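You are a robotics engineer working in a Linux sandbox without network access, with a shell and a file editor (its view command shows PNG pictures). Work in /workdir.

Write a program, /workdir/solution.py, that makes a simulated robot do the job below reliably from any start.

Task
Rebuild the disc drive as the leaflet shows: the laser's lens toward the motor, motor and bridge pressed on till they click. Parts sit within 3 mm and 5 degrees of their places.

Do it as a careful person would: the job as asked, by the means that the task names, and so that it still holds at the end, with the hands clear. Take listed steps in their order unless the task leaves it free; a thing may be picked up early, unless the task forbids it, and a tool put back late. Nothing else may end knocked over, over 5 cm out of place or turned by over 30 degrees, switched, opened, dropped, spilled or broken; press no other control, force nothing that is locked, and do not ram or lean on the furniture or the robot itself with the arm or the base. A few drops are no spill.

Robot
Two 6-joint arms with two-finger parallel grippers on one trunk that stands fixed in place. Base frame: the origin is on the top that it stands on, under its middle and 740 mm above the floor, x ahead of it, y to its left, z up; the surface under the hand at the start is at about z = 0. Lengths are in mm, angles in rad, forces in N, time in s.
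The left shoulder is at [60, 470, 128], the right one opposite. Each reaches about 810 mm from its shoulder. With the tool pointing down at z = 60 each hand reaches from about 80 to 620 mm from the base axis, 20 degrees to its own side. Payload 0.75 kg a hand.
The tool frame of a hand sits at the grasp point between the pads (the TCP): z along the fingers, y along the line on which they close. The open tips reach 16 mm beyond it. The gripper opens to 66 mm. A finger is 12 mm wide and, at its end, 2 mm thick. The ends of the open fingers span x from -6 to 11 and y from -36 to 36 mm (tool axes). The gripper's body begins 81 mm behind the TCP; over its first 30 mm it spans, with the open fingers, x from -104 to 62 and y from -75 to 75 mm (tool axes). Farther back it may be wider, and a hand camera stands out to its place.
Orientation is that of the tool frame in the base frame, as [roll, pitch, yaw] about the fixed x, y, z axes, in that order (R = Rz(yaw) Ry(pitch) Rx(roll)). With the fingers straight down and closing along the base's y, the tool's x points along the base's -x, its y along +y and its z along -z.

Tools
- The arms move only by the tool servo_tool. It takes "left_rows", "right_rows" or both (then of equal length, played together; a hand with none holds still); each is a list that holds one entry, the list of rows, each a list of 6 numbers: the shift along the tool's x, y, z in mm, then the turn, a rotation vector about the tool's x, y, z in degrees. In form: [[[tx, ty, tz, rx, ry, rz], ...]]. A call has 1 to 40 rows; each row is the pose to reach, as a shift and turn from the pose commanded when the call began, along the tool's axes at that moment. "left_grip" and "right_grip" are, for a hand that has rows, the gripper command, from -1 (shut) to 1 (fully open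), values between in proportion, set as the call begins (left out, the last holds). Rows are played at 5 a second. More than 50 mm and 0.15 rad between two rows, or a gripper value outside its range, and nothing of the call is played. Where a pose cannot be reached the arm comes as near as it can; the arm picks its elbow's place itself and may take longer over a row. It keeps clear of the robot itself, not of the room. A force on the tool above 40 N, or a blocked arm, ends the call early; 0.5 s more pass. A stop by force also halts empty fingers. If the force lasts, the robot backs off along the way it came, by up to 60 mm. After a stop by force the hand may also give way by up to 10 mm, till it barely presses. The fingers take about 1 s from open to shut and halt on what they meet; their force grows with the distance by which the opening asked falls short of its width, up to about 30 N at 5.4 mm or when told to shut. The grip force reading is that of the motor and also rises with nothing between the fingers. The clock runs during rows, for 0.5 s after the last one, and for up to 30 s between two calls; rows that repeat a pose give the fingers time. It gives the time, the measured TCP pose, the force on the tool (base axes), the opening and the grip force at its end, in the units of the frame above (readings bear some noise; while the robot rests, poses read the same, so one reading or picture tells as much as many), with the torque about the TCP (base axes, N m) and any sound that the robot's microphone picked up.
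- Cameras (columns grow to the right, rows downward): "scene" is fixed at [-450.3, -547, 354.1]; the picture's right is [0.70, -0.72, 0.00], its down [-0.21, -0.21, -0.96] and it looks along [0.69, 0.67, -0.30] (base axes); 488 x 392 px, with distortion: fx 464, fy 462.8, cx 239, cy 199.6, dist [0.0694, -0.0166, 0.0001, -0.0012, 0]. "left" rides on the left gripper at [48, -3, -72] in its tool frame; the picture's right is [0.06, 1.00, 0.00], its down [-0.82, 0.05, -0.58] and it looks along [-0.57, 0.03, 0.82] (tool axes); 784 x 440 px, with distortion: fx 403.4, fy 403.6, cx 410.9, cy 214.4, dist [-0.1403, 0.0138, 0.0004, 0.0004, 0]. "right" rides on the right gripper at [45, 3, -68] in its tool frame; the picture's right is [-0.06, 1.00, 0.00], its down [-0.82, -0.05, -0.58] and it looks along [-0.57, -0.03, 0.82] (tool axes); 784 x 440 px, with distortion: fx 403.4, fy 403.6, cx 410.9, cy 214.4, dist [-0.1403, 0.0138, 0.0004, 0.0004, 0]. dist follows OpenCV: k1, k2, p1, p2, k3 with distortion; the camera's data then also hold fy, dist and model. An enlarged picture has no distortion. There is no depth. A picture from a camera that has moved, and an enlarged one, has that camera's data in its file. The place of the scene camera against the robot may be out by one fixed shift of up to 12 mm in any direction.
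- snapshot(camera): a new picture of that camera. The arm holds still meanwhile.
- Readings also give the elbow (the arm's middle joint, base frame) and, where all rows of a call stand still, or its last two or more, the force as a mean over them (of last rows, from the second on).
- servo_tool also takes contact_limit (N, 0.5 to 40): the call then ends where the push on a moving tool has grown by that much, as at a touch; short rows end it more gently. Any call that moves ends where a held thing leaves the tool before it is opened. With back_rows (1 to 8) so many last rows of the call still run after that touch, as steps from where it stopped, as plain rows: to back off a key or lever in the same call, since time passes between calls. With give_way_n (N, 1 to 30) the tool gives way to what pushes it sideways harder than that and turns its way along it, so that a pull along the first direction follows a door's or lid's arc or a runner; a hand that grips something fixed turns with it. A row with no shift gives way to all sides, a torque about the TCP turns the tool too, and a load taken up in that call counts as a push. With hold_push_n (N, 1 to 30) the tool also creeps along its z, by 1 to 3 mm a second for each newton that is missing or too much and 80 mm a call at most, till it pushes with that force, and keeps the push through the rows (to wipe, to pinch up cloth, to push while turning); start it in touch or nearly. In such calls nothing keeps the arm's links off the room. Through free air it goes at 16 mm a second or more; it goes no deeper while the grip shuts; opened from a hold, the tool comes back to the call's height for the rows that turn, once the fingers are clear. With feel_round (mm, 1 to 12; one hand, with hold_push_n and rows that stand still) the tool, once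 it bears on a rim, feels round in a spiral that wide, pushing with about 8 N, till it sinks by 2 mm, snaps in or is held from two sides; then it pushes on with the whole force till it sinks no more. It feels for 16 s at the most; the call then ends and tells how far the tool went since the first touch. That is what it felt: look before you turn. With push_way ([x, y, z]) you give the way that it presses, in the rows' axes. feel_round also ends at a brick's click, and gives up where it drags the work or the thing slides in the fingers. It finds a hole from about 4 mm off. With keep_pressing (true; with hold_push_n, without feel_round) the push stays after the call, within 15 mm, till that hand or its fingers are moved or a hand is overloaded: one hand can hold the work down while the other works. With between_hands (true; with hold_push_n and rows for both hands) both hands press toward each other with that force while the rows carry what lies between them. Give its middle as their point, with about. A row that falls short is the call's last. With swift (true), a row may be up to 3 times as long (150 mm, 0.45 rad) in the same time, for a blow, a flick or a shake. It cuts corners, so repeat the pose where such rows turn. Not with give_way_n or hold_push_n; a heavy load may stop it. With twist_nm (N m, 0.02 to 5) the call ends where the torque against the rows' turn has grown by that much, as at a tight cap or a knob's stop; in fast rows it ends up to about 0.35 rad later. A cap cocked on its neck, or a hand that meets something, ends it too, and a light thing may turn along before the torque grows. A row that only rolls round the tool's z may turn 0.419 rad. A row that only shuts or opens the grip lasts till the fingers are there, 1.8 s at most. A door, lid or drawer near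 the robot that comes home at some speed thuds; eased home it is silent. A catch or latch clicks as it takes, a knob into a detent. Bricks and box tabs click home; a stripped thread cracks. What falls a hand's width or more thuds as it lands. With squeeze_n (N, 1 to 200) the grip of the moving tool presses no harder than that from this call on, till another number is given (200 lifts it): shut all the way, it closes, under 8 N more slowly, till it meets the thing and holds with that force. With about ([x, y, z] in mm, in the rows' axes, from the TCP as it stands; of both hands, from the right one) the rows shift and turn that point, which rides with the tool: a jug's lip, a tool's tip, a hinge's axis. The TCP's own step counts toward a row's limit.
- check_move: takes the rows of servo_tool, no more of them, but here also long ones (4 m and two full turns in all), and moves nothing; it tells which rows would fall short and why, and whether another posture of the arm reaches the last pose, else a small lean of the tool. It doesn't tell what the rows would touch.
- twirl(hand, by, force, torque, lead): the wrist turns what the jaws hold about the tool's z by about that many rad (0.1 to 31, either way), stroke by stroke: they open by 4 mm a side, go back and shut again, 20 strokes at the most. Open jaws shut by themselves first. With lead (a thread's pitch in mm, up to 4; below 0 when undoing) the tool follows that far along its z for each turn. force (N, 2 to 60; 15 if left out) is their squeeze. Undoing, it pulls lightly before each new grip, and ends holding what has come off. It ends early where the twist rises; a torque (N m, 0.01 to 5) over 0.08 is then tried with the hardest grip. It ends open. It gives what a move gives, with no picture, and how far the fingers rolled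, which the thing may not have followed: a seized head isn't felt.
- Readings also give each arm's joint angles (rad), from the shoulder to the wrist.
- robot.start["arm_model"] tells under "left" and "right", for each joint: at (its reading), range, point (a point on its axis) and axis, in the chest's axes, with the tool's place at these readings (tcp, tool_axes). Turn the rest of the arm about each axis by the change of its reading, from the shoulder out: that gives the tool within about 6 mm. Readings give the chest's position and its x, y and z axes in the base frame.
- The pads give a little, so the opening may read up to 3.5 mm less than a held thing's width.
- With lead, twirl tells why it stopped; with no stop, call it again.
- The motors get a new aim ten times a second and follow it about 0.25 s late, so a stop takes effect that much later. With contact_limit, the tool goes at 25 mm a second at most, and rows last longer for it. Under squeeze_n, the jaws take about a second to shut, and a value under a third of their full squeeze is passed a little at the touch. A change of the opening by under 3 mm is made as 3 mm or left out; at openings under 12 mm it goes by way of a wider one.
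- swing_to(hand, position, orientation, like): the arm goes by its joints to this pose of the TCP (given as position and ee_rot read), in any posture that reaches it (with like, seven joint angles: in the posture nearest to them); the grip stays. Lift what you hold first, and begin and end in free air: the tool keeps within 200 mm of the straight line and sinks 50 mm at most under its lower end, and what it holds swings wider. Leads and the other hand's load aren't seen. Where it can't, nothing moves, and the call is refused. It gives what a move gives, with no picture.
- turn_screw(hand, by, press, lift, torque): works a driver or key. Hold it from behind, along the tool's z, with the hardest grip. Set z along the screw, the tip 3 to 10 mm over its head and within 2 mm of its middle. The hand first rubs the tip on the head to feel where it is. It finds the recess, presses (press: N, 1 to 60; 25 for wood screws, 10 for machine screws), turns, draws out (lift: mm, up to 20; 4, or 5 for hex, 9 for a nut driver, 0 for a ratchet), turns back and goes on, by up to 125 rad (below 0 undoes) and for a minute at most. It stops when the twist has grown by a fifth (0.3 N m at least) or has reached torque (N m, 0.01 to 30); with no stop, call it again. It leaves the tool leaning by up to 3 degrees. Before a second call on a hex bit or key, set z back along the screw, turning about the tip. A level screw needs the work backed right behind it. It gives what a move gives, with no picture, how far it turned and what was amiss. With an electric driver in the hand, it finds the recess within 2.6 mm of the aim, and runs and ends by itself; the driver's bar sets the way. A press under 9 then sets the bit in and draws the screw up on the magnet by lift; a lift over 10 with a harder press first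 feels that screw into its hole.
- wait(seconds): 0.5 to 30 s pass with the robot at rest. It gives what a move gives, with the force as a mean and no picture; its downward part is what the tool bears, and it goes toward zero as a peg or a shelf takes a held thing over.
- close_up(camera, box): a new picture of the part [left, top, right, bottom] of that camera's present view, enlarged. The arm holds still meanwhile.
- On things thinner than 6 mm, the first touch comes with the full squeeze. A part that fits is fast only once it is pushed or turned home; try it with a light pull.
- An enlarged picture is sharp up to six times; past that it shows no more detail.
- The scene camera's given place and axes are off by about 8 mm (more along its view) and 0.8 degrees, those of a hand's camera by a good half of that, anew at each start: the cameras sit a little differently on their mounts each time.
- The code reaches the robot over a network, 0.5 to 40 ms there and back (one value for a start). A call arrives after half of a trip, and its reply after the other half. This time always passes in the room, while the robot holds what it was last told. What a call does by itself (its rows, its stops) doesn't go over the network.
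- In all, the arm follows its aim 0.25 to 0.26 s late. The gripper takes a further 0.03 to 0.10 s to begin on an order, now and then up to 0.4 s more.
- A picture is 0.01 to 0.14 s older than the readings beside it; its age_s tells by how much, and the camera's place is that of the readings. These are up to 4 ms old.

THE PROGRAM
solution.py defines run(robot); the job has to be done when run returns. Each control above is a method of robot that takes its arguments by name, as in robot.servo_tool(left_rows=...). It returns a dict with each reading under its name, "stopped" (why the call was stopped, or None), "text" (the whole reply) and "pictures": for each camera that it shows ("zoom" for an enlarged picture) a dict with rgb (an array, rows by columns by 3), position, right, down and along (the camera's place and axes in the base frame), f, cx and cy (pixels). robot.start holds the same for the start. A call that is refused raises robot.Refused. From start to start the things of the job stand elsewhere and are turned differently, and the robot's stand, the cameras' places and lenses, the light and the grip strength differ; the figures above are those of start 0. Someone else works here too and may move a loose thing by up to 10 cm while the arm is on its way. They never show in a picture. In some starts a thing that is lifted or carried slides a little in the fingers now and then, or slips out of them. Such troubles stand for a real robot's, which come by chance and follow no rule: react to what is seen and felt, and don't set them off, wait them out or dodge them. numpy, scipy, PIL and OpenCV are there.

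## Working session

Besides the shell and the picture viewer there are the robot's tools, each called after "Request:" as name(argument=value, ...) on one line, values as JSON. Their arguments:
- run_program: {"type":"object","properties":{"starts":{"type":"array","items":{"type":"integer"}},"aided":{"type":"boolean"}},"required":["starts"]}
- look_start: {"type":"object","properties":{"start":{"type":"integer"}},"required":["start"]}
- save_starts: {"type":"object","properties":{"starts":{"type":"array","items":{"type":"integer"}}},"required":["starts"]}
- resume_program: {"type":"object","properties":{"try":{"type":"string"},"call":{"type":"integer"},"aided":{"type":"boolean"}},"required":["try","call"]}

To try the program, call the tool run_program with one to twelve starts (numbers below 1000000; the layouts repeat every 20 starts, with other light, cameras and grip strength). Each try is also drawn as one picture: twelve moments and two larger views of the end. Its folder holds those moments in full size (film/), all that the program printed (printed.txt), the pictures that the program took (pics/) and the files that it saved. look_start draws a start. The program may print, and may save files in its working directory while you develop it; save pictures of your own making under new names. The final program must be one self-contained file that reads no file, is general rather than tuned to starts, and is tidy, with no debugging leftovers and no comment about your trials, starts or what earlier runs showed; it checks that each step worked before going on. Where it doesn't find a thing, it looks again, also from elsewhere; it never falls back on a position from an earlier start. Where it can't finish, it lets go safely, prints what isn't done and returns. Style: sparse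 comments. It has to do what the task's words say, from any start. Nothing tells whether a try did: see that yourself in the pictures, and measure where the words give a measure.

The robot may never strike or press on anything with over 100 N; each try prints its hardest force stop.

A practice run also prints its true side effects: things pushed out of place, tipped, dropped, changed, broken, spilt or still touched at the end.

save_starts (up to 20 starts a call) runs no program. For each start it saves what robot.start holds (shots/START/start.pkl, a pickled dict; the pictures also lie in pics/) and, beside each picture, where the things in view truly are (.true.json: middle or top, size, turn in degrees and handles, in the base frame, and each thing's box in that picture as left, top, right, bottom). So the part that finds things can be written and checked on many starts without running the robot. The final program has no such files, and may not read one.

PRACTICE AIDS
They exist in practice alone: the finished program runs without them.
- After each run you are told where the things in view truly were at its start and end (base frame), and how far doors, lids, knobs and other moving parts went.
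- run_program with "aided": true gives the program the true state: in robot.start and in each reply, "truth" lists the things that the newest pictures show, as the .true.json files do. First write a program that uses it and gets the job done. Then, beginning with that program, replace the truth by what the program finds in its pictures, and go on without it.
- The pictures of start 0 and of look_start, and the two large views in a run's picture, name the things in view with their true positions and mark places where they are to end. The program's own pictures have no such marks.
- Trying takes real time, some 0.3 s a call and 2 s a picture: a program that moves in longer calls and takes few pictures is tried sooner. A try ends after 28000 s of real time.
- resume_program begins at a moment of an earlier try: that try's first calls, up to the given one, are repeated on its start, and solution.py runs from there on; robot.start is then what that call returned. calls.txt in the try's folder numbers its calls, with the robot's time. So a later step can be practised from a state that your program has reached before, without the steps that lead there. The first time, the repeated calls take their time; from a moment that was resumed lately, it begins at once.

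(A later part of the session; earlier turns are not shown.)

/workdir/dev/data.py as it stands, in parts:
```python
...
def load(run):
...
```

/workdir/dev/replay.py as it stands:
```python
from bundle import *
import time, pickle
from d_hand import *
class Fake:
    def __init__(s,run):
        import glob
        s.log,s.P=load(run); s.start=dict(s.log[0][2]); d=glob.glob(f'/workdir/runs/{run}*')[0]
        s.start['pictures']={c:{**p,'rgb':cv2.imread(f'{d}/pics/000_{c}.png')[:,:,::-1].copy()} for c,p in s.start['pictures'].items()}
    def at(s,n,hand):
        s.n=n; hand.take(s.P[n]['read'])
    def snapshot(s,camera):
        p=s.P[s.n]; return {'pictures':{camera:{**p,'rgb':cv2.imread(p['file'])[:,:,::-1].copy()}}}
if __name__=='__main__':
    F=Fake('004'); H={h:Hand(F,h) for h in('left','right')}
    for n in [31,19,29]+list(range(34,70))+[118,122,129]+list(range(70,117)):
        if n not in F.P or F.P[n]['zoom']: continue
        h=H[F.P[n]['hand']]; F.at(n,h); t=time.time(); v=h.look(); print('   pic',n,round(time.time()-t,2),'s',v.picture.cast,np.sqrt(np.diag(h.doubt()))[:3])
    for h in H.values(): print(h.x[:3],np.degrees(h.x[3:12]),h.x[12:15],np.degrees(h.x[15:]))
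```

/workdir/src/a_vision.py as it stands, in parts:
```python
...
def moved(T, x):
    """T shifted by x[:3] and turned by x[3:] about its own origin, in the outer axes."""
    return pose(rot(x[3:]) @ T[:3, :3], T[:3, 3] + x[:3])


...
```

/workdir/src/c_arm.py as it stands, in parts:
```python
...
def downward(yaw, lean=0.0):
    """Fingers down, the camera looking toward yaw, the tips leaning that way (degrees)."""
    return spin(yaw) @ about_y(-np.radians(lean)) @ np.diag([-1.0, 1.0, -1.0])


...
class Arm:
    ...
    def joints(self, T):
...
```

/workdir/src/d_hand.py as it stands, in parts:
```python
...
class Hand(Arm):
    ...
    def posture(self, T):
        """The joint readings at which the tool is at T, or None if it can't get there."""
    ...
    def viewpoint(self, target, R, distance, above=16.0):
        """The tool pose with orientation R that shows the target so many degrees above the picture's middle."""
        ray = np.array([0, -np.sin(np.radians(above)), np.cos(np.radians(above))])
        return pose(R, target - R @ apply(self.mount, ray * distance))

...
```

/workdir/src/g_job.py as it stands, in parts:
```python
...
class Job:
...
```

```bash
cd /workdir && cat > b.sh <<'E'
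#!/bin/sh
cd /workdir && python3 dev/build.py $1 src/a_vision.py src/b_parts.py src/c_arm.py src/d_hand.py src/e_world.py src/f_plan.py src/g_job.py
E
chmod +x b.sh && ./b.sh
```

```text
1700 lines
```

Request:
run_program(starts=[1,4])

```text
start 1: the program ran to its end; ended at 3 s after 1 calls; force stops 0; side effects: none; picture: runs/008_start1/film.png
truly, at the start (base frame, mm): rubber damper middle [367.0, -207.0, 14.0], turned 81.0 degrees; rubber damper middle [112.0, -148.0, 14.0], turned -77.0 degrees; rubber damper middle [135.0, -212.0, 14.0], turned 90.0 degrees; rubber damper middle [65.0, -306.0, 6.0], turned -69.0 degrees; laser deck middle [175.0, 258.0, 22.0], turned -90.0 degrees; laser block middle [196.0, -259.0, 16.0], turned -40.0 degrees; large gear middle [272.0, -102.0, 17.0], turned -109.0 degrees; small gear middle [334.0, -279.0, 17.0], turned 86.0 degrees; disc clamp middle [217.0, -164.0, 19.0], turned 69.0 degrees; spindle motor middle [320.0, -225.0, 18.0], turned -60.0 degrees; clamp bridge middle [310.0, 248.0, 22.0], turned -90.0 degrees; drive leaflet middle [492.0, 28.0, 133.0], turned -90.0 degrees; drive chassis middle [225.0, 28.0, 34.0], turned -90.0 degrees; drive board middle [225.0, 28.0, 8.0], turned -90.0 degrees; yellow cloth middle [299.0, -464.0, 26.0], its own corners [[300.0, -482.0, 1.0], [291.0, -358.0, 1.0], [277.0, -543.0, 15.0], [320.0, -577.0, 1.0]], 20% lying open
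truly, at the end (base frame, mm): rubber damper middle [367.0, -207.0, 14.0], turned 81.0 degrees; rubber damper middle [112.0, -148.0, 14.0], turned -77.0 degrees; rubber damper middle [135.0, -212.0, 14.0], turned 90.0 degrees; rubber damper middle [65.0, -306.0, 6.0], turned -69.0 degrees; laser deck middle [175.0, 258.0, 22.0], turned -90.0 degrees; laser block middle [196.0, -259.0, 16.0], turned -40.0 degrees; large gear middle [272.0, -102.0, 17.0], turned -109.0 degrees; small gear middle [334.0, -279.0, 17.0], turned 86.0 degrees; disc clamp middle [217.0, -164.0, 19.0], turned 69.0 degrees; spindle motor middle [320.0, -225.0, 18.0], turned -60.0 degrees; clamp bridge middle [310.0, 248.0, 22.0], turned -90.0 degrees; drive leaflet middle [492.0, 28.0, 133.0], turned -90.0 degrees; drive chassis middle [225.0, 28.0, 34.0], turned -90.0 degrees; yellow cloth middle [299.0, -464.0, 26.0], its own corners [[300.0, -482.0, 1.0], [291.0, -358.0, 1.0], [277.0, -543.0, 15.0], [320.0, -577.0, 1.0]], 20% lying open; drive board middle [225.0, 28.0, 8.0], turned -90.0 degrees; red power plug middle [240.0, -650.0, 7.0], turned -90.0 degrees
Traceback (most recent call last):
  File "solution.py", line 1696, in run
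    try: _run(robot)
         ~~~~^^^^^^^
  File "solution.py", line 1676, in run
    Job(robot).run()
    ~~~~~~~~~~~~~~^^
  File "solution.py", line 1655, in run
    self.calibrate(left)
    ~~~~~~~~~~~~~~^^^^^^
  File "solution.py", line 1397, in calibrate
    hand.glide([hand.reading(hand.viewpoint(np.array([*shift, 10.0]), downward(inward, -5), 340))])
                ~~~~~~~~~~~~^^^^^^^^^^^^^^^^^^^^^^^^^^^^^^^^^^^^^^^^^^^^^^^^^^^^^^^^^^^^^^^^^^^^^
  File "solution.py", line 786, in reading
    raise Trouble("a pose is out of reach")
<run_path>.Trouble: a pose is out of reach

calls 2 pics 0 real 3 cpu 0 began 53397

start 4: the program ran to its end; ended at 3 s after 1 calls; force stops 0; side effects: none; picture: runs/008_start4/film.png
truly, at the start (base frame, mm): rubber damper middle [225.0, -153.0, 14.0], turned 62.0 degrees; rubber damper middle [162.0, -194.0, 14.0], turned 1.0 degrees; rubber damper middle [146.0, -275.0, 14.0], turned -154.0 degrees; rubber damper middle [175.0, -350.0, 14.0], turned 138.0 degrees; laser deck middle [225.0, 208.0, 22.0], turned -90.0 degrees; laser block middle [265.0, -316.0, 16.0], turned 33.0 degrees; large gear middle [356.0, -222.0, 17.0], turned 100.0 degrees; small gear middle [412.0, -321.0, 17.0], turned -8.0 degrees; disc clamp middle [200.0, 145.0, 19.0], turned 66.0 degrees; spindle motor middle [149.0, -156.0, 18.0], turned -54.0 degrees; clamp bridge middle [360.0, 198.0, 22.0], turned -90.0 degrees; drive leaflet middle [541.0, -65.0, 133.0], turned -91.0 degrees; drive chassis middle [275.0, -22.0, 34.0], turned -90.0 degrees; drive board middle [275.0, -22.0, 8.0], turned -90.0 degrees; yellow cloth middle [349.0, -514.0, 26.0], its own corners [[350.0, -532.0, 1.0], [341.0, -408.0, 1.0],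 [327.0, -593.0, 15.0], [370.0, -627.0, 1.0]], 20% lying open
truly, at the end (base frame, mm): rubber damper middle [225.0, -153.0, 14.0], turned 62.0 degrees; rubber damper middle [162.0, -194.0, 14.0], turned 1.0 degrees; rubber damper middle [146.0, -275.0, 14.0], turned -154.0 degrees; rubber damper middle [175.0, -350.0, 14.0], turned 138.0 degrees; laser deck middle [225.0, 208.0, 22.0], turned -90.0 degrees; laser block middle [265.0, -316.0, 16.0], turned 33.0 degrees; large gear middle [356.0, -222.0, 17.0], turned 100.0 degrees; small gear middle [412.0, -321.0, 17.0], turned -8.0 degrees; disc clamp middle [200.0, 145.0, 19.0], turned 66.0 degrees; spindle motor middle [149.0, -156.0, 18.0], turned -54.0 degrees; clamp bridge middle [360.0, 198.0, 22.0], turned -90.0 degrees; drive chassis middle [275.0, -22.0, 34.0], turned -90.0 degrees; drive board middle [275.0, -22.0, 8.0], turned -90.0 degrees; yellow cloth middle [349.0, -514.0, 26.0], its own corners [[350.0, -532.0, 1.0], [341.0, -408.0, 1.0], [327.0, -593.0, 15.0], [370.0, -627.0, 1.0]], 20% lying open; drive leaflet middle [541.0, -65.0, 133.0], turned -91.0 degrees; red power plug middle [290.0, -700.0, 7.0], turned -90.0 degrees
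Traceback (most recent call last):
  File "solution.py", line 1696, in run
    try: _run(robot)
         ~~~~^^^^^^^
  File "solution.py", line 1676, in run
    Job(robot).run()
    ~~~~~~~~~~~~~~^^
  File "solution.py", line 1655, in run
    self.calibrate(left)
    ~~~~~~~~~~~~~~^^^^^^
  File "solution.py", line 1397, in calibrate
    hand.glide([hand.reading(hand.viewpoint(np.array([*shift, 10.0]), downward(inward, -5), 340))])
                ~~~~~~~~~~~~^^^^^^^^^^^^^^^^^^^^^^^^^^^^^^^^^^^^^^^^^^^^^^^^^^^^^^^^^^^^^^^^^^^^^
  File "solution.py", line 786, in reading
    raise Trouble("a pose is out of reach")
<run_path>.Trouble: a pose is out of reach

calls 2 pics 0 real 4 cpu 0 began 53397
```

```bash
cd /workdir/dev && cat > t1.py <<'E'
from replay import *
from g_job import *
class R: start=pickle.load(open(f'/workdir/shots/1/start.pkl','rb'))
J=Job(R)
for h,inw in zip(J.hands,(-60,60)):
  for yaw in (inw,inw*.6):
    for lean in (-5,5,12):
        for d in (280,340):
            T=h.viewpoint(np.array([0,0,10.]),downward(yaw,lean),d); B=moved(np.eye(4),h.x[:6])@T
            print(h.side,yaw,lean,d,B[:3,3].round(),h.joints(B),h.posture(T) is not None)
E
python3 t1.py
```

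```text
left -60 -5 280 [259.  22. 207.] [-1.15  0.58  0.8  -0.01  1.85 -0.1 ] True
left -60 -5 340 [251.  34. 265.] [-1.16  0.61  0.54 -0.01  2.08 -0.11] False
left -60 5 280 [242.  51. 199.] [-1.17  0.28  1.3   0.01  1.48 -0.12] True
left -60 5 340 [229.  71. 254.] [-1.18  0.2   1.22  0.01  1.63 -0.13] True
left -60 12 280 [231.  70. 190.] [-1.18  0.12  1.56  0.03  1.25 -0.14] True
left -60 12 340 [214.  97. 242.] [-1.19  0.01  1.53  0.03  1.4  -0.15] True
left -36.0 -5 280 [251.  13. 207.] [-1.16  0.59  0.77 -0.05  1.85 -0.54] True
left -36.0 -5 340 [239.  21. 265.] [-1.17  0.66  0.45 -0.05  2.11 -0.57] False
left -36.0 5 280 [224.  33. 199.] [-1.23  0.33  1.23  0.05  1.51 -0.61] True
left -36.0 5 340 [204.  46. 254.] [-1.27  0.27  1.13  0.05  1.67 -0.63] True
left -36.0 12 280 [206.  46. 190.] [-1.3   0.19  1.46  0.13  1.32 -0.69] True
left -36.0 12 340 [180.  64. 242.] [-1.35  0.11  1.4   0.14  1.47 -0.72] True
right 60 -5 280 [259. -22. 205.] [1.15 0.57 0.81 0.01 1.85 0.1 ] True
right 60 -5 340 [250. -34. 263.] [1.16 0.6  0.56 0.01 2.07 0.11] True
right 60 5 280 [242. -51. 197.] [ 1.17  0.28  1.3  -0.01  1.47  0.12] True
right 60 5 340 [229. -71. 252.] [ 1.18  0.2   1.23 -0.01  1.62  0.13] True
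right 60 12 280 [231. -70. 189.] [ 1.18  0.12  1.56 -0.03  1.25  0.14] True
right 60 12 340 [214. -96. 240.] [ 1.19  0.01  1.53 -0.03  1.39  0.15] True
right 36.0 -5 280 [251. -13. 205.] [1.16 0.59 0.78 0.05 1.85 0.54] True
right 36.0 -5 340 [239. -21. 263.] [1.17 0.64 0.48 0.05 2.09 0.57] False
right 36.0 5 280 [224. -33. 197.] [ 1.23  0.33  1.23 -0.05  1.51  0.61] True
right 36.0 5 340 [204. -46. 252.] [ 1.27  0.27  1.13 -0.05  1.67  0.63] True
right 36.0 12 280 [206. -46. 189.] [ 1.3   0.19  1.47 -0.13  1.32  0.69] True
right 36.0 12 340 [180. -63. 240.] [ 1.35  0.11  1.41 -0.14  1.47  0.72] True
```

```bash
cd /workdir && python3 - <<'E'
s=open('src/g_job.py').read()
s=s.replace("downward(inward, -5), 340))])","downward(inward, 8), 330, 18))])")
open('src/g_job.py','w').write(s)
E
./b.sh
```

```text
1700 lines
```

Request:
run_program(starts=[1,4])

```text
start 1: the program ran to its end; ended at 456 s after 209 calls; force stops 2, the hardest at 42 N; side effects: none; picture: runs/009_start1/film.png
truly, at the start (base frame, mm): rubber damper middle [367.0, -207.0, 14.0], turned 81.0 degrees; rubber damper middle [112.0, -148.0, 14.0], turned -77.0 degrees; rubber damper middle [135.0, -212.0, 14.0], turned 90.0 degrees; rubber damper middle [65.0, -306.0, 6.0], turned -69.0 degrees; laser deck middle [175.0, 258.0, 22.0], turned -90.0 degrees; laser block middle [196.0, -259.0, 16.0], turned -40.0 degrees; large gear middle [272.0, -102.0, 17.0], turned -109.0 degrees; small gear middle [334.0, -279.0, 17.0], turned 86.0 degrees; disc clamp middle [217.0, -164.0, 19.0], turned 69.0 degrees; spindle motor middle [320.0, -225.0, 18.0], turned -60.0 degrees; clamp bridge middle [310.0, 248.0, 22.0], turned -90.0 degrees; drive leaflet middle [492.0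, 28.0, 133.0], turned -90.0 degrees; drive chassis middle [225.0, 28.0, 34.0], turned -90.0 degrees; drive board middle [225.0, 28.0, 8.0], turned -90.0 degrees; yellow cloth middle [299.0, -464.0, 26.0], its own corners [[300.0, -482.0, 1.0], [291.0, -358.0, 1.0], [277.0, -543.0, 15.0], [320.0, -577.0, 1.0]], 20% lying open
truly, at the end (base frame, mm): rubber damper middle [273.0, 69.0, 17.0], turned -82.0 degrees; rubber damper middle [177.0, 69.0, 17.0], turned 53.0 degrees; rubber damper middle [177.0, 29.0, 17.0], turned -66.0 degrees; laser deck middle [221.0, 50.0, 38.0], turned -91.0 degrees; laser block middle [196.0, -259.0, 16.0], turned -40.0 degrees; large gear middle [179.0, -18.0, 20.0], turned -127.0 degrees; small gear middle [209.0, -19.0, 20.0], turned 108.0 degrees; disc clamp middle [217.0, -164.0, 19.0], turned 69.0 degrees; spindle motor middle [320.0, -225.0, 18.0], turned -60.0 degrees; clamp bridge middle [310.0, 248.0, 22.0], turned -90.0 degrees; yellow cloth middle [299.0, -464.0, 26.0], its own corners [[300.0, -482.0, 1.0], [291.0, -358.0, 1.0], [277.0, -543.0, 15.0], [320.0, -577.0, 1.0]], 20% lying open; red power plug middle [240.0, -650.0, 7.0], turned -90.0 degrees; drive chassis middle [225.0, 28.0, 34.0], turned -90.0 degrees; drive board middle [225.0, 28.0, 8.0], turned -90.0 degrees
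moved [ 5.1  0.8 -4.5]
162 plan left cost 0.3 seat tool [-39. 231.  29.] [-0.22  0.01 -0.98] [-0.98 -0.01  0.22]
164 take miss [ 0.7 -0.1  1.1] None
165 gripped 55.5 31.7
168 bench left 3.9 0.68 536 [ 0.8  0.3 -0.8]
168 in hand deck score 0.53 n 649 change [ 2.2 -1.   0.1  0.9 -2.3  0.2] open 55.5 True
168 line up [-2.7 -0.9 19. ] turn 2.5
171 bench left 3.6 0.74 458 [ 0.3 -0.2 -0.4]
171 in hand deck score 0.58 n 671 change [-1.7 -0.  -0.4 -0.1 -0.3  0. ] open 55.5 True
171 line up [ 1.6 -0.5 12.5] turn 0.2
175 bench left 3.5 0.73 447 [-0.2  0.1  0. ]
175 in hand deck score 0.53 n 670 change [ 0.  -0.   0.  -0.1  0.2  0. ] open 55.5 True
175 line up [-0.7 -0.2 12.8] turn 0.3
176 lower to -2.0 left [-0.5 -0.2  6.7] force [ 0.7 -0.4 16.1] None 
177 bench left 3.3 0.77 466 [-0.  -0.2  0.2]
177 in hand deck score 0.52 n 671 change [ 0.   0.  -0.1  0.1  0.5 -0. ] open 55.5 True
177 lowered [-0.6 -0.5  5. ] turn 0.8
181 bench left 3.3 0.75 785 [-0.3 -0.1 -0.2]
181 verify deck [-1.3 21.6 26.6] yaw -0.3 tilt 1.2 q 0.28 (e 0.62 c 0.20) off [-1.3 -0.4  3.4]
182 bench left 3.2 0.75 786 [-0.   0.1 -0. ]
182 inspect deck [21.5 20.  21. ] yaw 176.7 tilt 9.9 q 0.11 (e 0.29 c 0.22) moved [23.  -1.6 -7.3]
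trouble: the deck does not sit right
182 search 39.1 left [-49.  86. 193.] ['deck']
184 bench left 2.6 0.73 1861 [-0.1 -1.3  0.3]
184 search 11.2 left [-74. 161. 193.] ['deck']
186 bench left 2.6 0.64 2431 [-0.7  0.4 -0.1]
186 search 4.2 left [ 51.  85. 193.] ['deck']
188 bench left 2.7 0.72 1698 [0.6 0.3 1.2]
188 search 2.2 left [-124.  212.  193.] ['deck']
190 bench left 2.6 0.6 1842 [ 0.3  0.3 -1. ]
190 search 2.1 left [ -4. -83. 179.] ['deck']
192 bench left 4.1 0.91 618 [ 1.8 -1.5  0.7]
192 search 0.8 left [-20. 206. 193.] ['deck']
194 bench left 3.5 0.67 1018 [-1.2  1.1 -0.5]
194 search 0.8 right [-194. -293.  193.] ['deck']
197 bench right 2.8 0.74 973 [-0.5  0.7  0.4]
197 search 0.6 right [  80. -369.  193.] ['deck']
199 bench right 2.8 0.77 897 [0.6 0.4 0.5]
199 search 0.2 right [ -69. -393.  193.] ['deck']
201 bench right 2.7 0.77 577 [-0.2  0.5  0.5]
201 search 0.2 left [-299.  236.  193.] ['deck']
204 bench left 3.0 0.72 701 [1.7 0.3 1. ]
204 search 0.2 left [-73. 158. 193.] ['deck']
206 bench left 2.5 0.67 1660 [-0.5  0.7 -0.1]
206 search 0.1 left [-357.  277.  179.] ['deck']
208 bench left 4.0 0.71 581 [0.8 0.3 1.4]
trouble: no deck was found
not fitted: ['deck', 'motor', 'laser block', 'bridge', 'disc clamp']
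calls 210 pics 68 real 1022 cpu 143 began 53442

start 4: the program ran to its end; ended at 789 s after 440 calls; force stops 0; side effects: none; picture: runs/009_start4/film.png
truly, at the start (base frame, mm): rubber damper middle [225.0, -153.0, 14.0], turned 62.0 degrees; rubber damper middle [162.0, -194.0, 14.0], turned 1.0 degrees; rubber damper middle [146.0, -275.0, 14.0], turned -154.0 degrees; rubber damper middle [175.0, -350.0, 14.0], turned 138.0 degrees; laser deck middle [225.0, 208.0, 22.0], turned -90.0 degrees; laser block middle [265.0, -316.0, 16.0], turned 33.0 degrees; large gear middle [356.0, -222.0, 17.0], turned 100.0 degrees; small gear middle [412.0, -321.0, 17.0], turned -8.0 degrees; disc clamp middle [200.0, 145.0, 19.0], turned 66.0 degrees; spindle motor middle [149.0, -156.0, 18.0], turned -54.0 degrees; clamp bridge middle [360.0, 198.0, 22.0], turned -90.0 degrees; drive leaflet middle [541.0, -65.0, 133.0], turned -91.0 degrees; drive chassis middle [275.0, -22.0, 34.0], turned -90.0 degrees; drive board middle [275.0, -22.0, 8.0], turned -90.0 degrees; yellow cloth middle [349.0, -514.0, 26.0], its own corners [[350.0, -532.0, 1.0], [341.0, -408.0, 1.0], [327.0, -593.0, 15.0], [370.0, -627.0, 1.0]], 20% lying open
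truly, at the end (base frame, mm): rubber damper middle [227.0, -21.0, 17.0], turned -20.0 degrees; rubber damper middle [323.0, 20.0, 17.0], turned -11.0 degrees; rubber damper middle [227.0, 19.0, 17.0], turned -155.0 degrees; laser deck middle [272.0, -1.0, 38.0], turned -90.0 degrees; laser block middle [265.0, -316.0, 16.0], turned 33.0 degrees; large gear middle [229.0, -69.0, 20.0], turned 97.0 degrees; small gear middle [259.0, -69.0, 20.0], turned 19.0 degrees; disc clamp middle [200.0, 145.0, 19.0], turned 66.0 degrees; spindle motor middle [149.0, -156.0, 18.0], turned -54.0 degrees; clamp bridge middle [360.0, 198.0, 22.0], turned -90.0 degrees; yellow cloth middle [349.0, -514.0, 26.0], its own corners [[350.0, -532.0, 1.0], [341.0, -408.0, 1.0], [327.0, -593.0, 15.0], [370.0, -627.0, 1.0]], 20% lying open; red power plug middle [290.0, -700.0, 7.0], turned -90.0 degrees; drive chassis middle [275.0, -22.0, 34.0], turned -90.0 degrees; drive board middle [275.0, -22.0, 8.0], turned -90.0 degrees
]
394 plan left cost -0.1 seat tool [-42. 232.  28.] [-0.15 -0.   -0.99] [-0.99  0.01  0.15]
396 take miss [0.3 0.1 0.1] None
397 gripped 55.4 32.5
400 bench left 3.5 0.67 473 [-0.1  0.6 -0.8]
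400 in hand deck score 0.50 n 628 change [-1.3  1.1 -2.1 -0.5  1.1 -0.1] open 55.4 True
400 line up [ 2.9  1.6 21. ] turn 1.1
404 bench left 3.4 0.65 469 [ 0.1  0.1 -0.2]
404 in hand deck score 0.45 n 629 change [-0.2 -0.  -0.1  0.1 -0.4  0.1] open 55.4 True
404 line up [-0.9  0.  12.5] turn 0.5
408 bench left 3.3 0.65 462 [ 0.  -0.1  0.1]
408 in hand deck score 0.49 n 625 change [ 0.2 -0.   0.1 -0.   0.5 -0.1] open 55.4 True
408 line up [ 0.  -0.1 13.1] turn 0.4
409 lower to -2.0 left [ 0.8 -0.   6.9] force [ 1.6 -2.4 14.6] None 
410 bench left 3.2 0.72 438 [ 0.4 -0.3  0.2]
410 in hand deck score 0.48 n 614 change [ 1.7  0.   0.2 -0.5  0.3 -0.2] open 55.4 True
410 lowered [-1.5 -0.3  5.1] turn 0.7
414 bench left 3.2 0.71 790 [-0.6  0.5 -0.1]
414 verify deck [-0.6 22.2 26.1] yaw 0.1 tilt 1.1 q 0.26 (e 0.64 c 0.17) off [-0.6  0.2  2.9]
415 bench left 3.2 0.72 790 [-0.1  0.1 -0. ]
415 inspect deck [20.6 13.3 16.3] yaw 165.9 tilt 0.1 q 0.09 (e 0.16 c 0.34) moved [ 22.   -8.3 -11.9]
trouble: the deck does not sit right
415 search 38.9 left [-104.   91.  195.] ['deck']
417 bench left 2.5 0.7 1908 [-0.6  0.   0.6]
417 search 8.8 left [-79. 164. 195.] ['deck']
419 bench left 2.4 0.61 2565 [ 0.4 -0.1 -0.2]
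419 search 3.8 left [ 20.  88. 195.] ['deck']
421 bench left 2.5 0.72 1807 [-0.3  0.5  1.1]
421 search 2.1 left [-227.  202.  195.] ['deck']
423 bench left 2.7 0.6 1245 [1.  0.1 0.3]
423 search 1.4 right [ -25. -292.  194.] ['deck']
426 bench right 2.7 0.84 729 [-0.8 -0.   0.1]
426 search 1.2 right [-143. -245.  194.] ['deck']
428 bench right 2.9 0.81 644 [-1.5  0.9 -0. ]
428 search 0.6 right [-43.   5. 194.] ['deck']
430 bench right 2.9 0.71 1378 [-0.1  0.4  0.8]
430 search 0.4 right [ -71. -345.  194.] ['deck']
432 bench right 2.6 0.75 1488 [0.  0.2 0.4]
432 search 0.3 left [ 47. 366. 195.] ['deck']
435 bench left 2.6 0.52 1360 [ 0.2 -0.6  1.4]
435 search 0.2 left [-304.  204.  195.] ['deck']
437 bench left 2.7 0.6 1205 [0.8 0.4 0.8]
437 search 0.1 left [ 10. 401. 195.] ['deck']
438 stopped stopped in row 6 (left hand): the arm was blocked (upper arm on something outside); the commanded pose is now the measured one
trouble: the arm was stopped on its way
not fitted: ['deck', 'motor', 'laser block', 'bridge', 'disc clamp']
calls 441 pics 127 real 1828 cpu 206 began 53440
```

```bash
cd /workdir && grep -v " bench \| spot " runs/009_start1/printed.txt | cut -c1-175 | head -130
```

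```text
3 fingers left 0.99 [ 50.89  -3.68 -76.29]
5 fingers left 0.92 [ 50.91  -3.65 -76.44]
7 fingers left 0.93 [ 50.94  -3.74 -76.39]
7 search 84.0 left [-16. -98. 179.] ['deck', 'damper', 'small gear', 'large gear', 'motor', 'laser block', 'disc clamp']
9 search 50.1 left [-47. 163. 193.] ['deck', 'damper']
14 fingers right 0.95 [ 50.23   6.88 -76.66]
16 fingers right 0.98 [ 50.22   6.69 -76.77]
18 fingers right 0.94 [ 50.24   6.69 -76.81]
18 search 58.5 right [ -68. -262.  193.] ['deck', 'damper']
20 known bridge [ 85.8 221.2  16.1] yaw 0.1 tilt 0.2 q 0.51 (e 0.61 c 0.70)
20 known damper [ -90.3 -242.9    6.4] yaw 13.1 tilt 1.6 q 0.75 (e 0.85 c 0.78)
20 known damper [-113.4 -177.6    6.9] yaw 11.0 tilt 1.3 q 0.72 (e 0.82 c 0.77)
20 known damper [ 145.1 -236.6    6.5] yaw -8.4 tilt 1.8 q 0.72 (e 0.89 c 0.65)
20 known small gear [ 111.4 -310.5    5.9] yaw -7.4 tilt 0.6 q 0.66 (e 0.73 c 0.82)
20 known large gear [  46.2 -127.9   10.4] yaw 2.8 tilt 0.7 q 0.66 (e 0.81 c 0.66)
20 known motor [  96.7 -254.9    6.5] yaw -1.8 tilt 0.8 q 0.73 (e 0.81 c 0.81)
20 known laser block [ -29.3 -288.7    6.6] yaw 49.8 tilt 2.0 q 0.57 (e 0.81 c 0.49)
20 known disc clamp [  -8.3 -192.6    7.9] yaw 1.3 tilt 1.8 q 0.69 (e 0.85 c 0.66)
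20 known deck [-53.1 239.7  12.4] yaw 1.1 tilt 0.4 q 0.48 (e 0.61 c 0.61)
20 known damper [-158.  -333.     6.2] yaw -7.2 tilt 1.2 q 0.60 (e 0.73 c 0.67)
20 ===== damper t None
20 plan right cost 4.4 seat tool [-114. -177.   27.] [ 0.02  0.15 -0.99] [-0.07 -0.99 -0.15]
22 inspect damper [-113.2 -176.2    7.6] yaw -0.9 tilt 1.2 q 0.73 (e 0.81 c 0.82) moved [0.2 1.2 0.7]
22 plan right cost 3.0 seat tool [-113. -177.   28.] [ 0.01  0.19 -0.98] [-0.01 -0.98 -0.19]
26 take miss [-0.6 -0.2 -1.9] None
27 gripped 11.4 10.7
30 in hand damper score 0.66 n 63 change [-1.2 -0.   0.4 -1.1  1.2  4.4] open 11.0 True
30 line up [-1.3  0.8 30.7] turn 2.4
32 in hand damper score 0.63 n 65 change [ 0.2 -0.3 -0.2  0.8  0.2 -3.1] open 11.0 True
32 line up [ 0.2 -0.1 26.3] turn 1.4
33 lower to 12.7 left [0.4 0.5 0.4] force [1.4 1.2 3.1] None 
34 lower to -2.0 left [0.3 0.7 0.9] force [0.1 1.3 8.9] None 
35 in hand damper score 0.69 n 70 change [ 0.6  0.3 -1.1  0.6 -0.2 -1.7] open 12.5 True
35 lowered [-0.1 -0.4 -0.4] turn 0.8
39 verify damper [48.4 41.6 11.6] yaw 0.0 tilt 1.5 q 0.72 (e 0.89 c 0.65) off [ 0.4 -0.4  0.3]
39 ===== damper t None
39 plan right cost 4.4 seat tool [ -90. -242.   27.] [-0.04  0.14 -0.99] [ 0.22 -0.96 -0.15]
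41 inspect damper [ -90.3 -241.2    8.6] yaw -0.2 tilt 1.2 q 0.76 (e 0.84 c 0.82) moved [0.1 1.4 2.2]
41 plan right cost 2.8 seat tool [ -90. -242.   29.] [-0.05  0.19 -0.98] [ 0.25 -0.95 -0.19]
43 take miss [-0.4 -0.2  0.1] None
44 gripped 11.0 10.4
47 in hand damper score 0.64 n 65 change [-0.6 -0.4 -1.   0.9  2.6 -3.2] open 11.0 True
47 line up [-0.6 -0.5 32.3] turn 2.8
50 in hand damper score 0.64 n 64 change [-0.   0.1  0.1 -0.6 -0.1  2. ] open 11.0 True
50 line up [-0.1  0.4 25. ] turn 0.9
51 lower to 12.7 left [ 0.7  0.4 -0.2] force [1.  2.1 3.7] None 
52 lower to -2.0 left [0.7 0.6 0.8] force [-0.2  1.6  7.7] None 
53 in hand damper score 0.65 n 74 change [ 0.5  0.1 -1.   0.5 -0.3 -1.6] open 12.5 True
53 lowered [-0.1 -0.1 -0.3] turn 0.8
57 verify damper [-48.2  42.1  10.1] yaw 1.0 tilt 0.3 q 0.69 (e 0.83 c 0.68) off [-0.2  0.1 -1.2]
57 ===== damper t None
57 plan right cost 4.8 seat tool [ 145. -234.   28.] [ 0.03 -0.01 -1.  ] [-0.15 -0.99  0.01]
59 inspect damper [ 142.4 -236.     8.5] yaw 4.4 tilt 0.6 q 0.66 (e 0.74 c 0.79) moved [-2.5  0.5  2. ]
59 plan right cost 2.3 seat tool [ 143. -233.   28.] [ 0.    0.01 -1.  ] [-0.18 -0.98 -0.01]
61 take miss [-0.8 -0.2 -0.9] None
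62 gripped 11.8 12.1
65 in hand damper score 0.48 n 69 change [-1.6 -0.4 -0.2  0.8  0.8 -0.1] open 11.8 True
65 line up [-1.  -0.2 30. ] turn 1.7
69 in hand damper score 0.51 n 68 change [ 0.1 -0.  -0.3  1.1 -0.   0.3] open 11.8 True
69 line up [ 0.6 -0.4 26.1] turn 1.3
70 lower to 12.7 left [ 0.   0.6 -0.5] force [-2.5 -4.6  0.6] None 
71 lower to -2.0 left [0.1 0.6 1.3] force [0.9 2.9 8.3] None 
72 in hand damper score 0.65 n 77 change [ 0.8  0.4 -1.6 -1.5 -0.7  0. ] open 13.3 True
72 lowered [-0.6 -0.5  0.6] turn 2.2
76 verify damper [47.4  1.3 12.3] yaw 0.0 tilt 0.6 q 0.76 (e 0.93 c 0.66) off [-0.6 -0.7  1. ]
76 ===== damper t None
76 plan right cost 3.9 seat tool [-158. -330.   28.] [-0.01 -0.02 -1.  ] [-0.12 -0.99  0.02]
78 inspect damper [-160.1 -336.     1.2] yaw 177.5 tilt 1.2 q 0.64 (e 0.73 c 0.76) moved [-2.2 -3.2 -5. ]
78 plan right cost 3.7 seat tool [-159. -334.   21.] [ 0.01  0.01 -1.  ] [-0.54 -0.84 -0.02]
80 inspect damper [-160.3 -336.     1.6] yaw -3.6 tilt 0.8 q 0.71 (e 0.82 c 0.74) moved [-0.1 -0.   0.4]
80 plan right cost 1.9 seat tool [-159. -334.   21.] [-0.    0.01 -1.  ] [-0.55 -0.83 -0.01]
83 take miss [0.5 0.3 4.4] stopped in row 3 (right hand): the force on the tool passed its limit at 42 N (the readings are from after the stop); the commanded pose is now the 
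84 gripped 11.4 11.1
87 in hand damper score 0.55 n 76 change [-0.8 -0.4  1.7 -0.1  0.6 -3.7] open 11.0 True
87 line up [ 0.5  1.7 34.1] turn 1.0
91 in hand damper score 0.58 n 76 change [ 0.3  0.7 -0.3 -3.1  0.5 -1.2] open 11.0 True
91 line up [-1.3 -0.3 23.8] turn 3.4
94 in hand damper score 0.58 n 78 change [ 0.1  0.1 -0.1  0.   0.2 -0.3] open 11.0 True
94 line up [-0.6  0.1 24.7] turn 0.3
95 lower to 12.7 left [0.1 0.5 1.4] force [0.8 2.7 3.6] None 
96 lower to -2.0 left [0.2 0.4 2.1] force [1. 2. 3.] None 
97 in hand damper score 0.84 n 78 change [ 0.4 -0.4 -1.5  3.  -1.9  0.6] open 12.5 True
97 lowered [-0.  -0.5  1. ] turn 3.7
101 verify damper [-48.    1.6  11.2] yaw 0.0 tilt 1.2 q 0.81 (e 0.93 c 0.75) off [ 0.  -0.4 -0.1]
101 ===== small gear t None
101 plan right cost 3.0 seat tool [ 114. -309.   30.] [-0.   -0.01 -1.  ] [-0.79 -0.61  0.01]
103 inspect small gear [ 108.7 -307.5   10.8] yaw -7.3 tilt 0.2 q 0.77 (e 0.86 c 0.80) moved [-2.7  3.   4.8]
103 plan right cost 1.0 seat tool [ 111. -306.   35.] [-0. -0. -1.] [-0.79 -0.61  0.  ]
108 take miss [-0.7  0.4 -0.4] None
109 gripped 12.9 31.9
112 in hand small gear score 0.79 n 89 change [ -0.8   0.1   0.1  -0.3  -0.2 -20.5] open 12.9 True
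112 line up [ 2.7  2.  26.7] turn 0.5
114 in hand small gear score 0.77 n 89 change [-0.   0.  -0.  -0.1 -0.1 -0.1] open 12.9 True
114 line up [ 0.2 -0.3 17.9] turn 0.7
115 lower to 6 left [-0.3  0.3 -0. ] force [0.2 1.5 2.6] None 
116 lower to -2.0 left [ 0.  -0.1  2.2] force [ 1.   1.3 10.4] None 
117 in hand small gear score 0.81 n 89 change [-0.  -0.   0.2 -0.   0.3  0.1] open 12.9 True
117 lowered [-0.2 -0.1  0.1] turn 0.3
121 verify small gear [-15.7 -46.2  11.2] yaw 14.9 tilt 0.1 q 0.74 (e 0.84 c 0.77) off [-0.2 -0.2 -0.1]
121 ===== large gear t None
121 plan right cost 2.9 seat tool [  47. -125.   35.] [ 0.01 -0.01 -1.  ] [-0.46 -0.89  0.  ]
123 inspect large gear [  46.1 -127.8   18.9] yaw 0.0 tilt 0.0 q 0.00 (e 0.00 c 0.00) moved [0.  0.  8.5]
trouble: the large gear is not where it was seen
123 search 37.8 right [ -21. -218.  193.] ['deck', 'large gear']
125 plan right cost 2.8 seat tool [  38. -190.   33.] [ 0.01 -0.01 -1.  ] [-0.62 -0.78  0.  ]
127 inspect large gear [  36.1 -193.     9.8] yaw 6.5 tilt 0.4 q 0.75 (e 0.93 c 0.65) moved [-0.7 -0.7  1. ]
127 plan right cost 0.8 seat tool [  38. -191.   34.] [ 0.01 -0.   -1.  ] [-0.62 -0.78 -0.  ]
130 take miss [-0.5 -0.1 -0.7] None
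131 gripped 12.2 31.5
134 in hand large gear score 0.84 n 154 change [  0.1   0.   -0.1  -0.1   0.2 -11.5] open 12.2 True
134 line up [-0.9  1.8 26.4] turn 0.2
138 in hand large gear score 0.85 n 153 change [ -0.    0.   -0.   -0.2  -0.1 -12. ] open 12.2 True
138 line up [-0.  -1.2 16.8] turn 0.2
142 in hand large gear score 0.85 n 153 change [ -0.   -0.    0.    0.1  -0.  -11.9] open 12.2 True
142 line up [ 0.3  0.  18.5] turn 0.2
143 lower to 6 left [-0.1 -0.   0.2] force [0.7 1.3 2.5] None 
144 lower to -2.0 left [-0.4 -0.1  2.3] force [ 0.8  1.8 11.1] None 
145 in hand large gear score 0.88 n 153 change [ -0.   -0.1   0.    0.2  -0.1 -11.8] open 12.2 True
145 lowered [-0.5 -0.2 -0.1] turn 0.3
149 verify large gear [-46.7 -46.1  11.4] yaw -3.2 tilt 0.5 q 0.43 (e 0.90 c 0.23) off [-0.7 -0.1  0.1]
149 ===== deck t None
149 plan left cost 2.8 seat tool [-48. 240.  29.] [-0.17  0.   -0.99] [-0.98 -0.02  0.17]
152 inspect deck [-33.2 229.3  17.1] yaw -0.0 tilt 0.5 q 0.22 (e 0.32 c 0.47) moved [ 19.9 -10.3   4.8]
trouble: the deck is not where it was seen
152 search 34.5 left [-149.  184.  193.] ['deck']
154 search 11.0 left [-20. 181. 193.] ['deck']
156 plan left cost 1.7 seat tool [-45. 231.  34.] [-0.17 -0.   -0.99] [-0.99  0.    0.17]
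158 inspect deck [-45.9 230.7  16.8] yaw 0.0 tilt 0.3 q 0.34 (e 0.53 c 0.41) moved [ 4.6  0.1 -0.2]
trouble: the deck is not where it was seen
158 search 33.4 left [-149.  184.  193.] ['deck']
```

View /workdir/runs/009_start1/film.png

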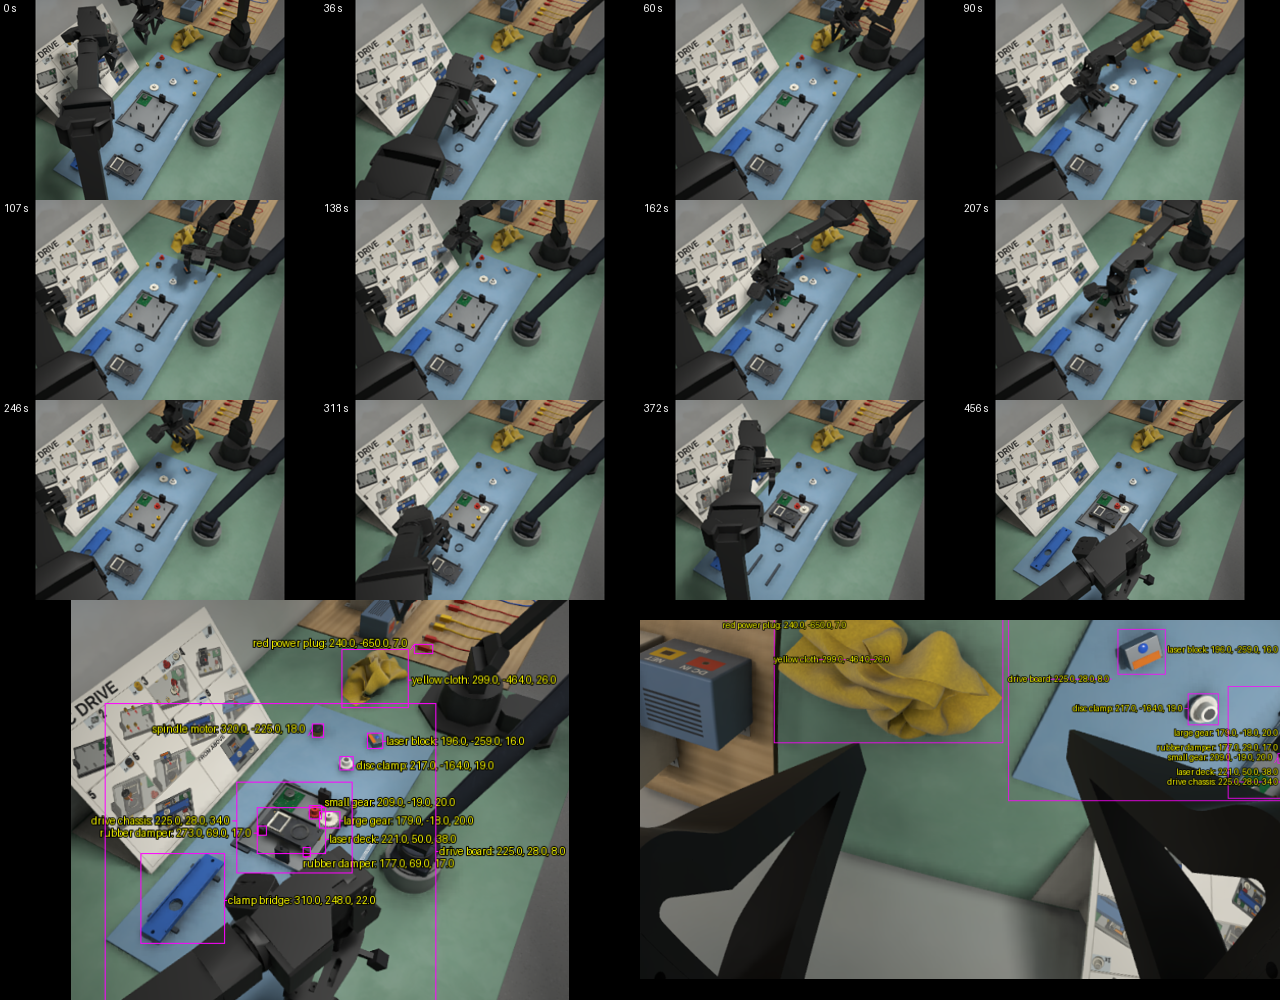

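```bash
cd /workdir && grep -v " bench \| spot \| plan \|lower to" runs/009_start4/printed.txt | cut -c1-135 | sed -n 8,75p; grep -c . runs/009_start4/printed.txt; grep "=====\|trouble" runs/009_start4/printed.txt; ls runs/009_start1/pics | head -8
```

```text
18 fingers right 0.93 [ 48.89   5.53 -76.58]
18 search 72.9 right [-144. -295.  194.] ['deck', 'damper', 'small gear', 'large gear']
20 search 43.7 right [-100. -338.  194.] ['deck', 'small gear']
22 known damper [ -49.5 -132.5    6.6] yaw 6.6 tilt 2.3 q 0.69 (e 0.77 c 0.80)
22 known damper [-116.  -177.4    5.3] yaw 10.5 tilt 2.1 q 0.67 (e 0.85 c 0.63)
22 known damper [-131.7 -258.6    6. ] yaw 3.9 tilt 2.7 q 0.66 (e 0.83 c 0.63)
22 known motor [-127.9 -136.6    6.7] yaw -2.6 tilt 0.4 q 0.67 (e 0.78 c 0.74)
22 known bridge [ 85.  220.9  16.9] yaw 0.5 tilt 0.7 q 0.52 (e 0.67 c 0.60)
22 known disc clamp [-75.1 167.9   7.8] yaw 0.1 tilt 1.0 q 0.51 (e 0.95 c 0.29)
22 known laser block [  -8.3 -298.     5.4] yaw 123.5 tilt 1.4 q 0.57 (e 0.78 c 0.53)
22 known deck [-50.9 232.9  15.8] yaw -0.1 tilt 0.6 q 0.47 (e 0.62 c 0.57)
22 known damper [ -99.5 -328.6    8.4] yaw -22.5 tilt 3.3 q 0.59 (e 0.71 c 0.70)
22 known large gear [  79.7 -200.8   11.3] yaw 7.4 tilt 0.2 q 0.65 (e 0.74 c 0.77)
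22 known small gear [ 140.2 -299.2    6.1] yaw -2.0 tilt 0.5 q 0.64 (e 0.72 c 0.80)
22 ===== damper t None
24 inspect damper [ -50.1 -131.3    8.4] yaw 0.1 tilt 1.2 q 0.74 (e 0.82 c 0.83) moved [-0.4  0.9  1.7]
28 take miss [-0.6 -0.3 -1.1] None
29 gripped 11.6 12.1
32 in hand damper score 0.62 n 70 change [ 0.  -0.3  1.9 -0.6  1.4  1.2] open 11.6 True
32 line up [-1.5  1.6 29.9] turn 1.7
36 in hand damper score 0.61 n 72 change [ 0.2 -0.1 -0.3  0.2  0.3 -0.9] open 11.6 True
36 line up [-0.3 -1.3 25.2] turn 0.5
40 in hand damper score 0.61 n 70 change [ 0.1  0.  -0.4 -0.1 -0.2 -0.2] open 11.6 True
40 line up [ 1.8  1.8 26.8] turn 1.0
44 in hand damper score 0.62 n 70 change [-0.  -0.   0.1 -0.   0.  -0.5] open 11.6 True
44 line up [ 0.9  2.1 25.8] turn 0.1
48 in hand damper score 0.62 n 70 change [-0.1  0.   0.1 -0.2 -0.1 -0.2] open 11.6 True
48 line up [-0.1  1.7 25.4] turn 0.5
52 in hand damper score 0.60 n 71 change [-0.2  0.1  0.5 -0.4  0.2  0.4] open 11.6 True
52 line up [-0.1  0.5 25.5] turn 0.7
55 in hand damper score 0.76 n 79 change [ 4.9  0.1 -6.3  0.6 31.7 -2.4] open 13.0 True
55 lowered [-0.   0.4 17.3] turn 30.0
57 in hand damper score 0.81 n 78 change [-0.2  0.   0.2 -0.  -0.5  0.2] open 13.3 True
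57 line up [ 4.2 -0.2 26. ] turn 0.9
61 in hand damper score 0.79 n 80 change [ 0.1 -0.1 -0.2 -0.   0.1  0.1] open 13.3 True
61 line up [-0.9  0.5 24.7] turn 0.8
65 in hand damper score 0.82 n 79 change [-0.   0.   0.1  0.   0.1 -0.1] open 13.3 True
65 line up [ 0.1  1.3 26.2] turn 0.3
67 in hand damper score 0.83 n 79 change [ 0.1  0.  -0.2  0.  -0.   0.1] open 13.3 True
67 line up [ 0.4  0.5 25. ] turn 0.5
trouble: a pose is out of reach
69 in hand damper score 0.89 n 79 change [-0.1  0.   0.3  0.   0.7 -0.1] open 13.3 True
74 inspect damper [ -33.8 -211.8    8.1] yaw -0.0 tilt 0.9 q 0.78 (e 0.85 c 0.83) moved [-4.3 -1.1 -1.8]
76 inspect damper [-113.6 -172.6    9.2] yaw 174.9 tilt 1.2 q 0.70 (e 0.78 c 0.81) moved [2.3 4.5 3.9]
80 take miss [ 0.3 -0.7 -3.1] None
81 gripped 11.0 11.5
84 in hand damper score 0.61 n 62 change [-1.  -0.4  0.9 -0.2  1.1  0. ] open 11.0 True
84 line up [-0.5  0.9 29. ] turn 1.6
88 in hand damper score 0.62 n 61 change [ 0.2 -0.  -0.3  0.2  0.1 -0.1] open 11.0 True
88 line up [-0.   1.5 26.3] turn 0.2
92 in hand damper score 0.61 n 61 change [ 0.1 -0.  -0.3  0.1 -0.2 -0.2] open 11.0 True
92 line up [ 1.9  0.2 25.1] turn 0.4
96 in hand damper score 0.62 n 61 change [-0.3  0.   0.5 -0.1  0.1 -0. ] open 11.0 True
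96 line up [-0.  -0.2 25. ] turn 0.2
99 in hand damper score 0.68 n 73 change [ 0.5  0.4 -1.2  0.3 -0.8 -0. ] open 12.5 True
99 lowered [-0.7  0.1 -0. ] turn 0.7
103 verify damper [48.4 41.7 11.7] yaw -0.0 tilt 1.1 q 0.77 (e 0.90 c 0.72) off [ 0.4 -0.3  0.4]
103 ===== damper t None
105 inspect damper [-129.4 -253.4    8.4] yaw -0.0 tilt 0.7 q 0.71 (e 0.79 c 0.81) moved [2.2 4.9 2.4]
110 take miss [-0.4  0.1 -0.3] None
111 gripped 11.6 10.9
114 in hand damper score 0.61 n 69 change [-1.7 -0.3  1.5 -1.1  0.3 -0.5] open 11.6 True
114 line up [-2.3 -1.4 27.3] turn 1.8
118 in hand damper score 0.62 n 68 change [ 0.2  0.3 -0.1 -1.3  0.3 -0.5] open 11.6 True
118 line up [ 0.5  1.5 26.3] turn 1.1
122 in hand damper score 0.62 n 68 change [ 0.1  0.1 -0.1 -0.5  0.  -0.5] open 11.6 True
122 line up [ 0.4  1.  25.1] turn 0.6
126 in hand damper score 0.60 n 68 change [-0.1 -0.1  0.1  0.6 -0.1 -0. ] open 11.6 True
443
22 ===== damper t None
trouble: a pose is out of reach
103 ===== damper t None
trouble: the damper would not go in
232 ===== damper t None
263 ===== damper t None
302 ===== small gear t None
trouble: the small gear is not where it was seen
332 ===== large gear t None
353 ===== deck t None
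trouble: the deck is not where it was seen
trouble: the deck is not where it was seen
trouble: the deck does not sit right
trouble: the arm was stopped on its way
000_left.json
000_left.png
000_right.json
000_right.png
000_scene.json
000_scene.png
004_left.json
004_left.png
```

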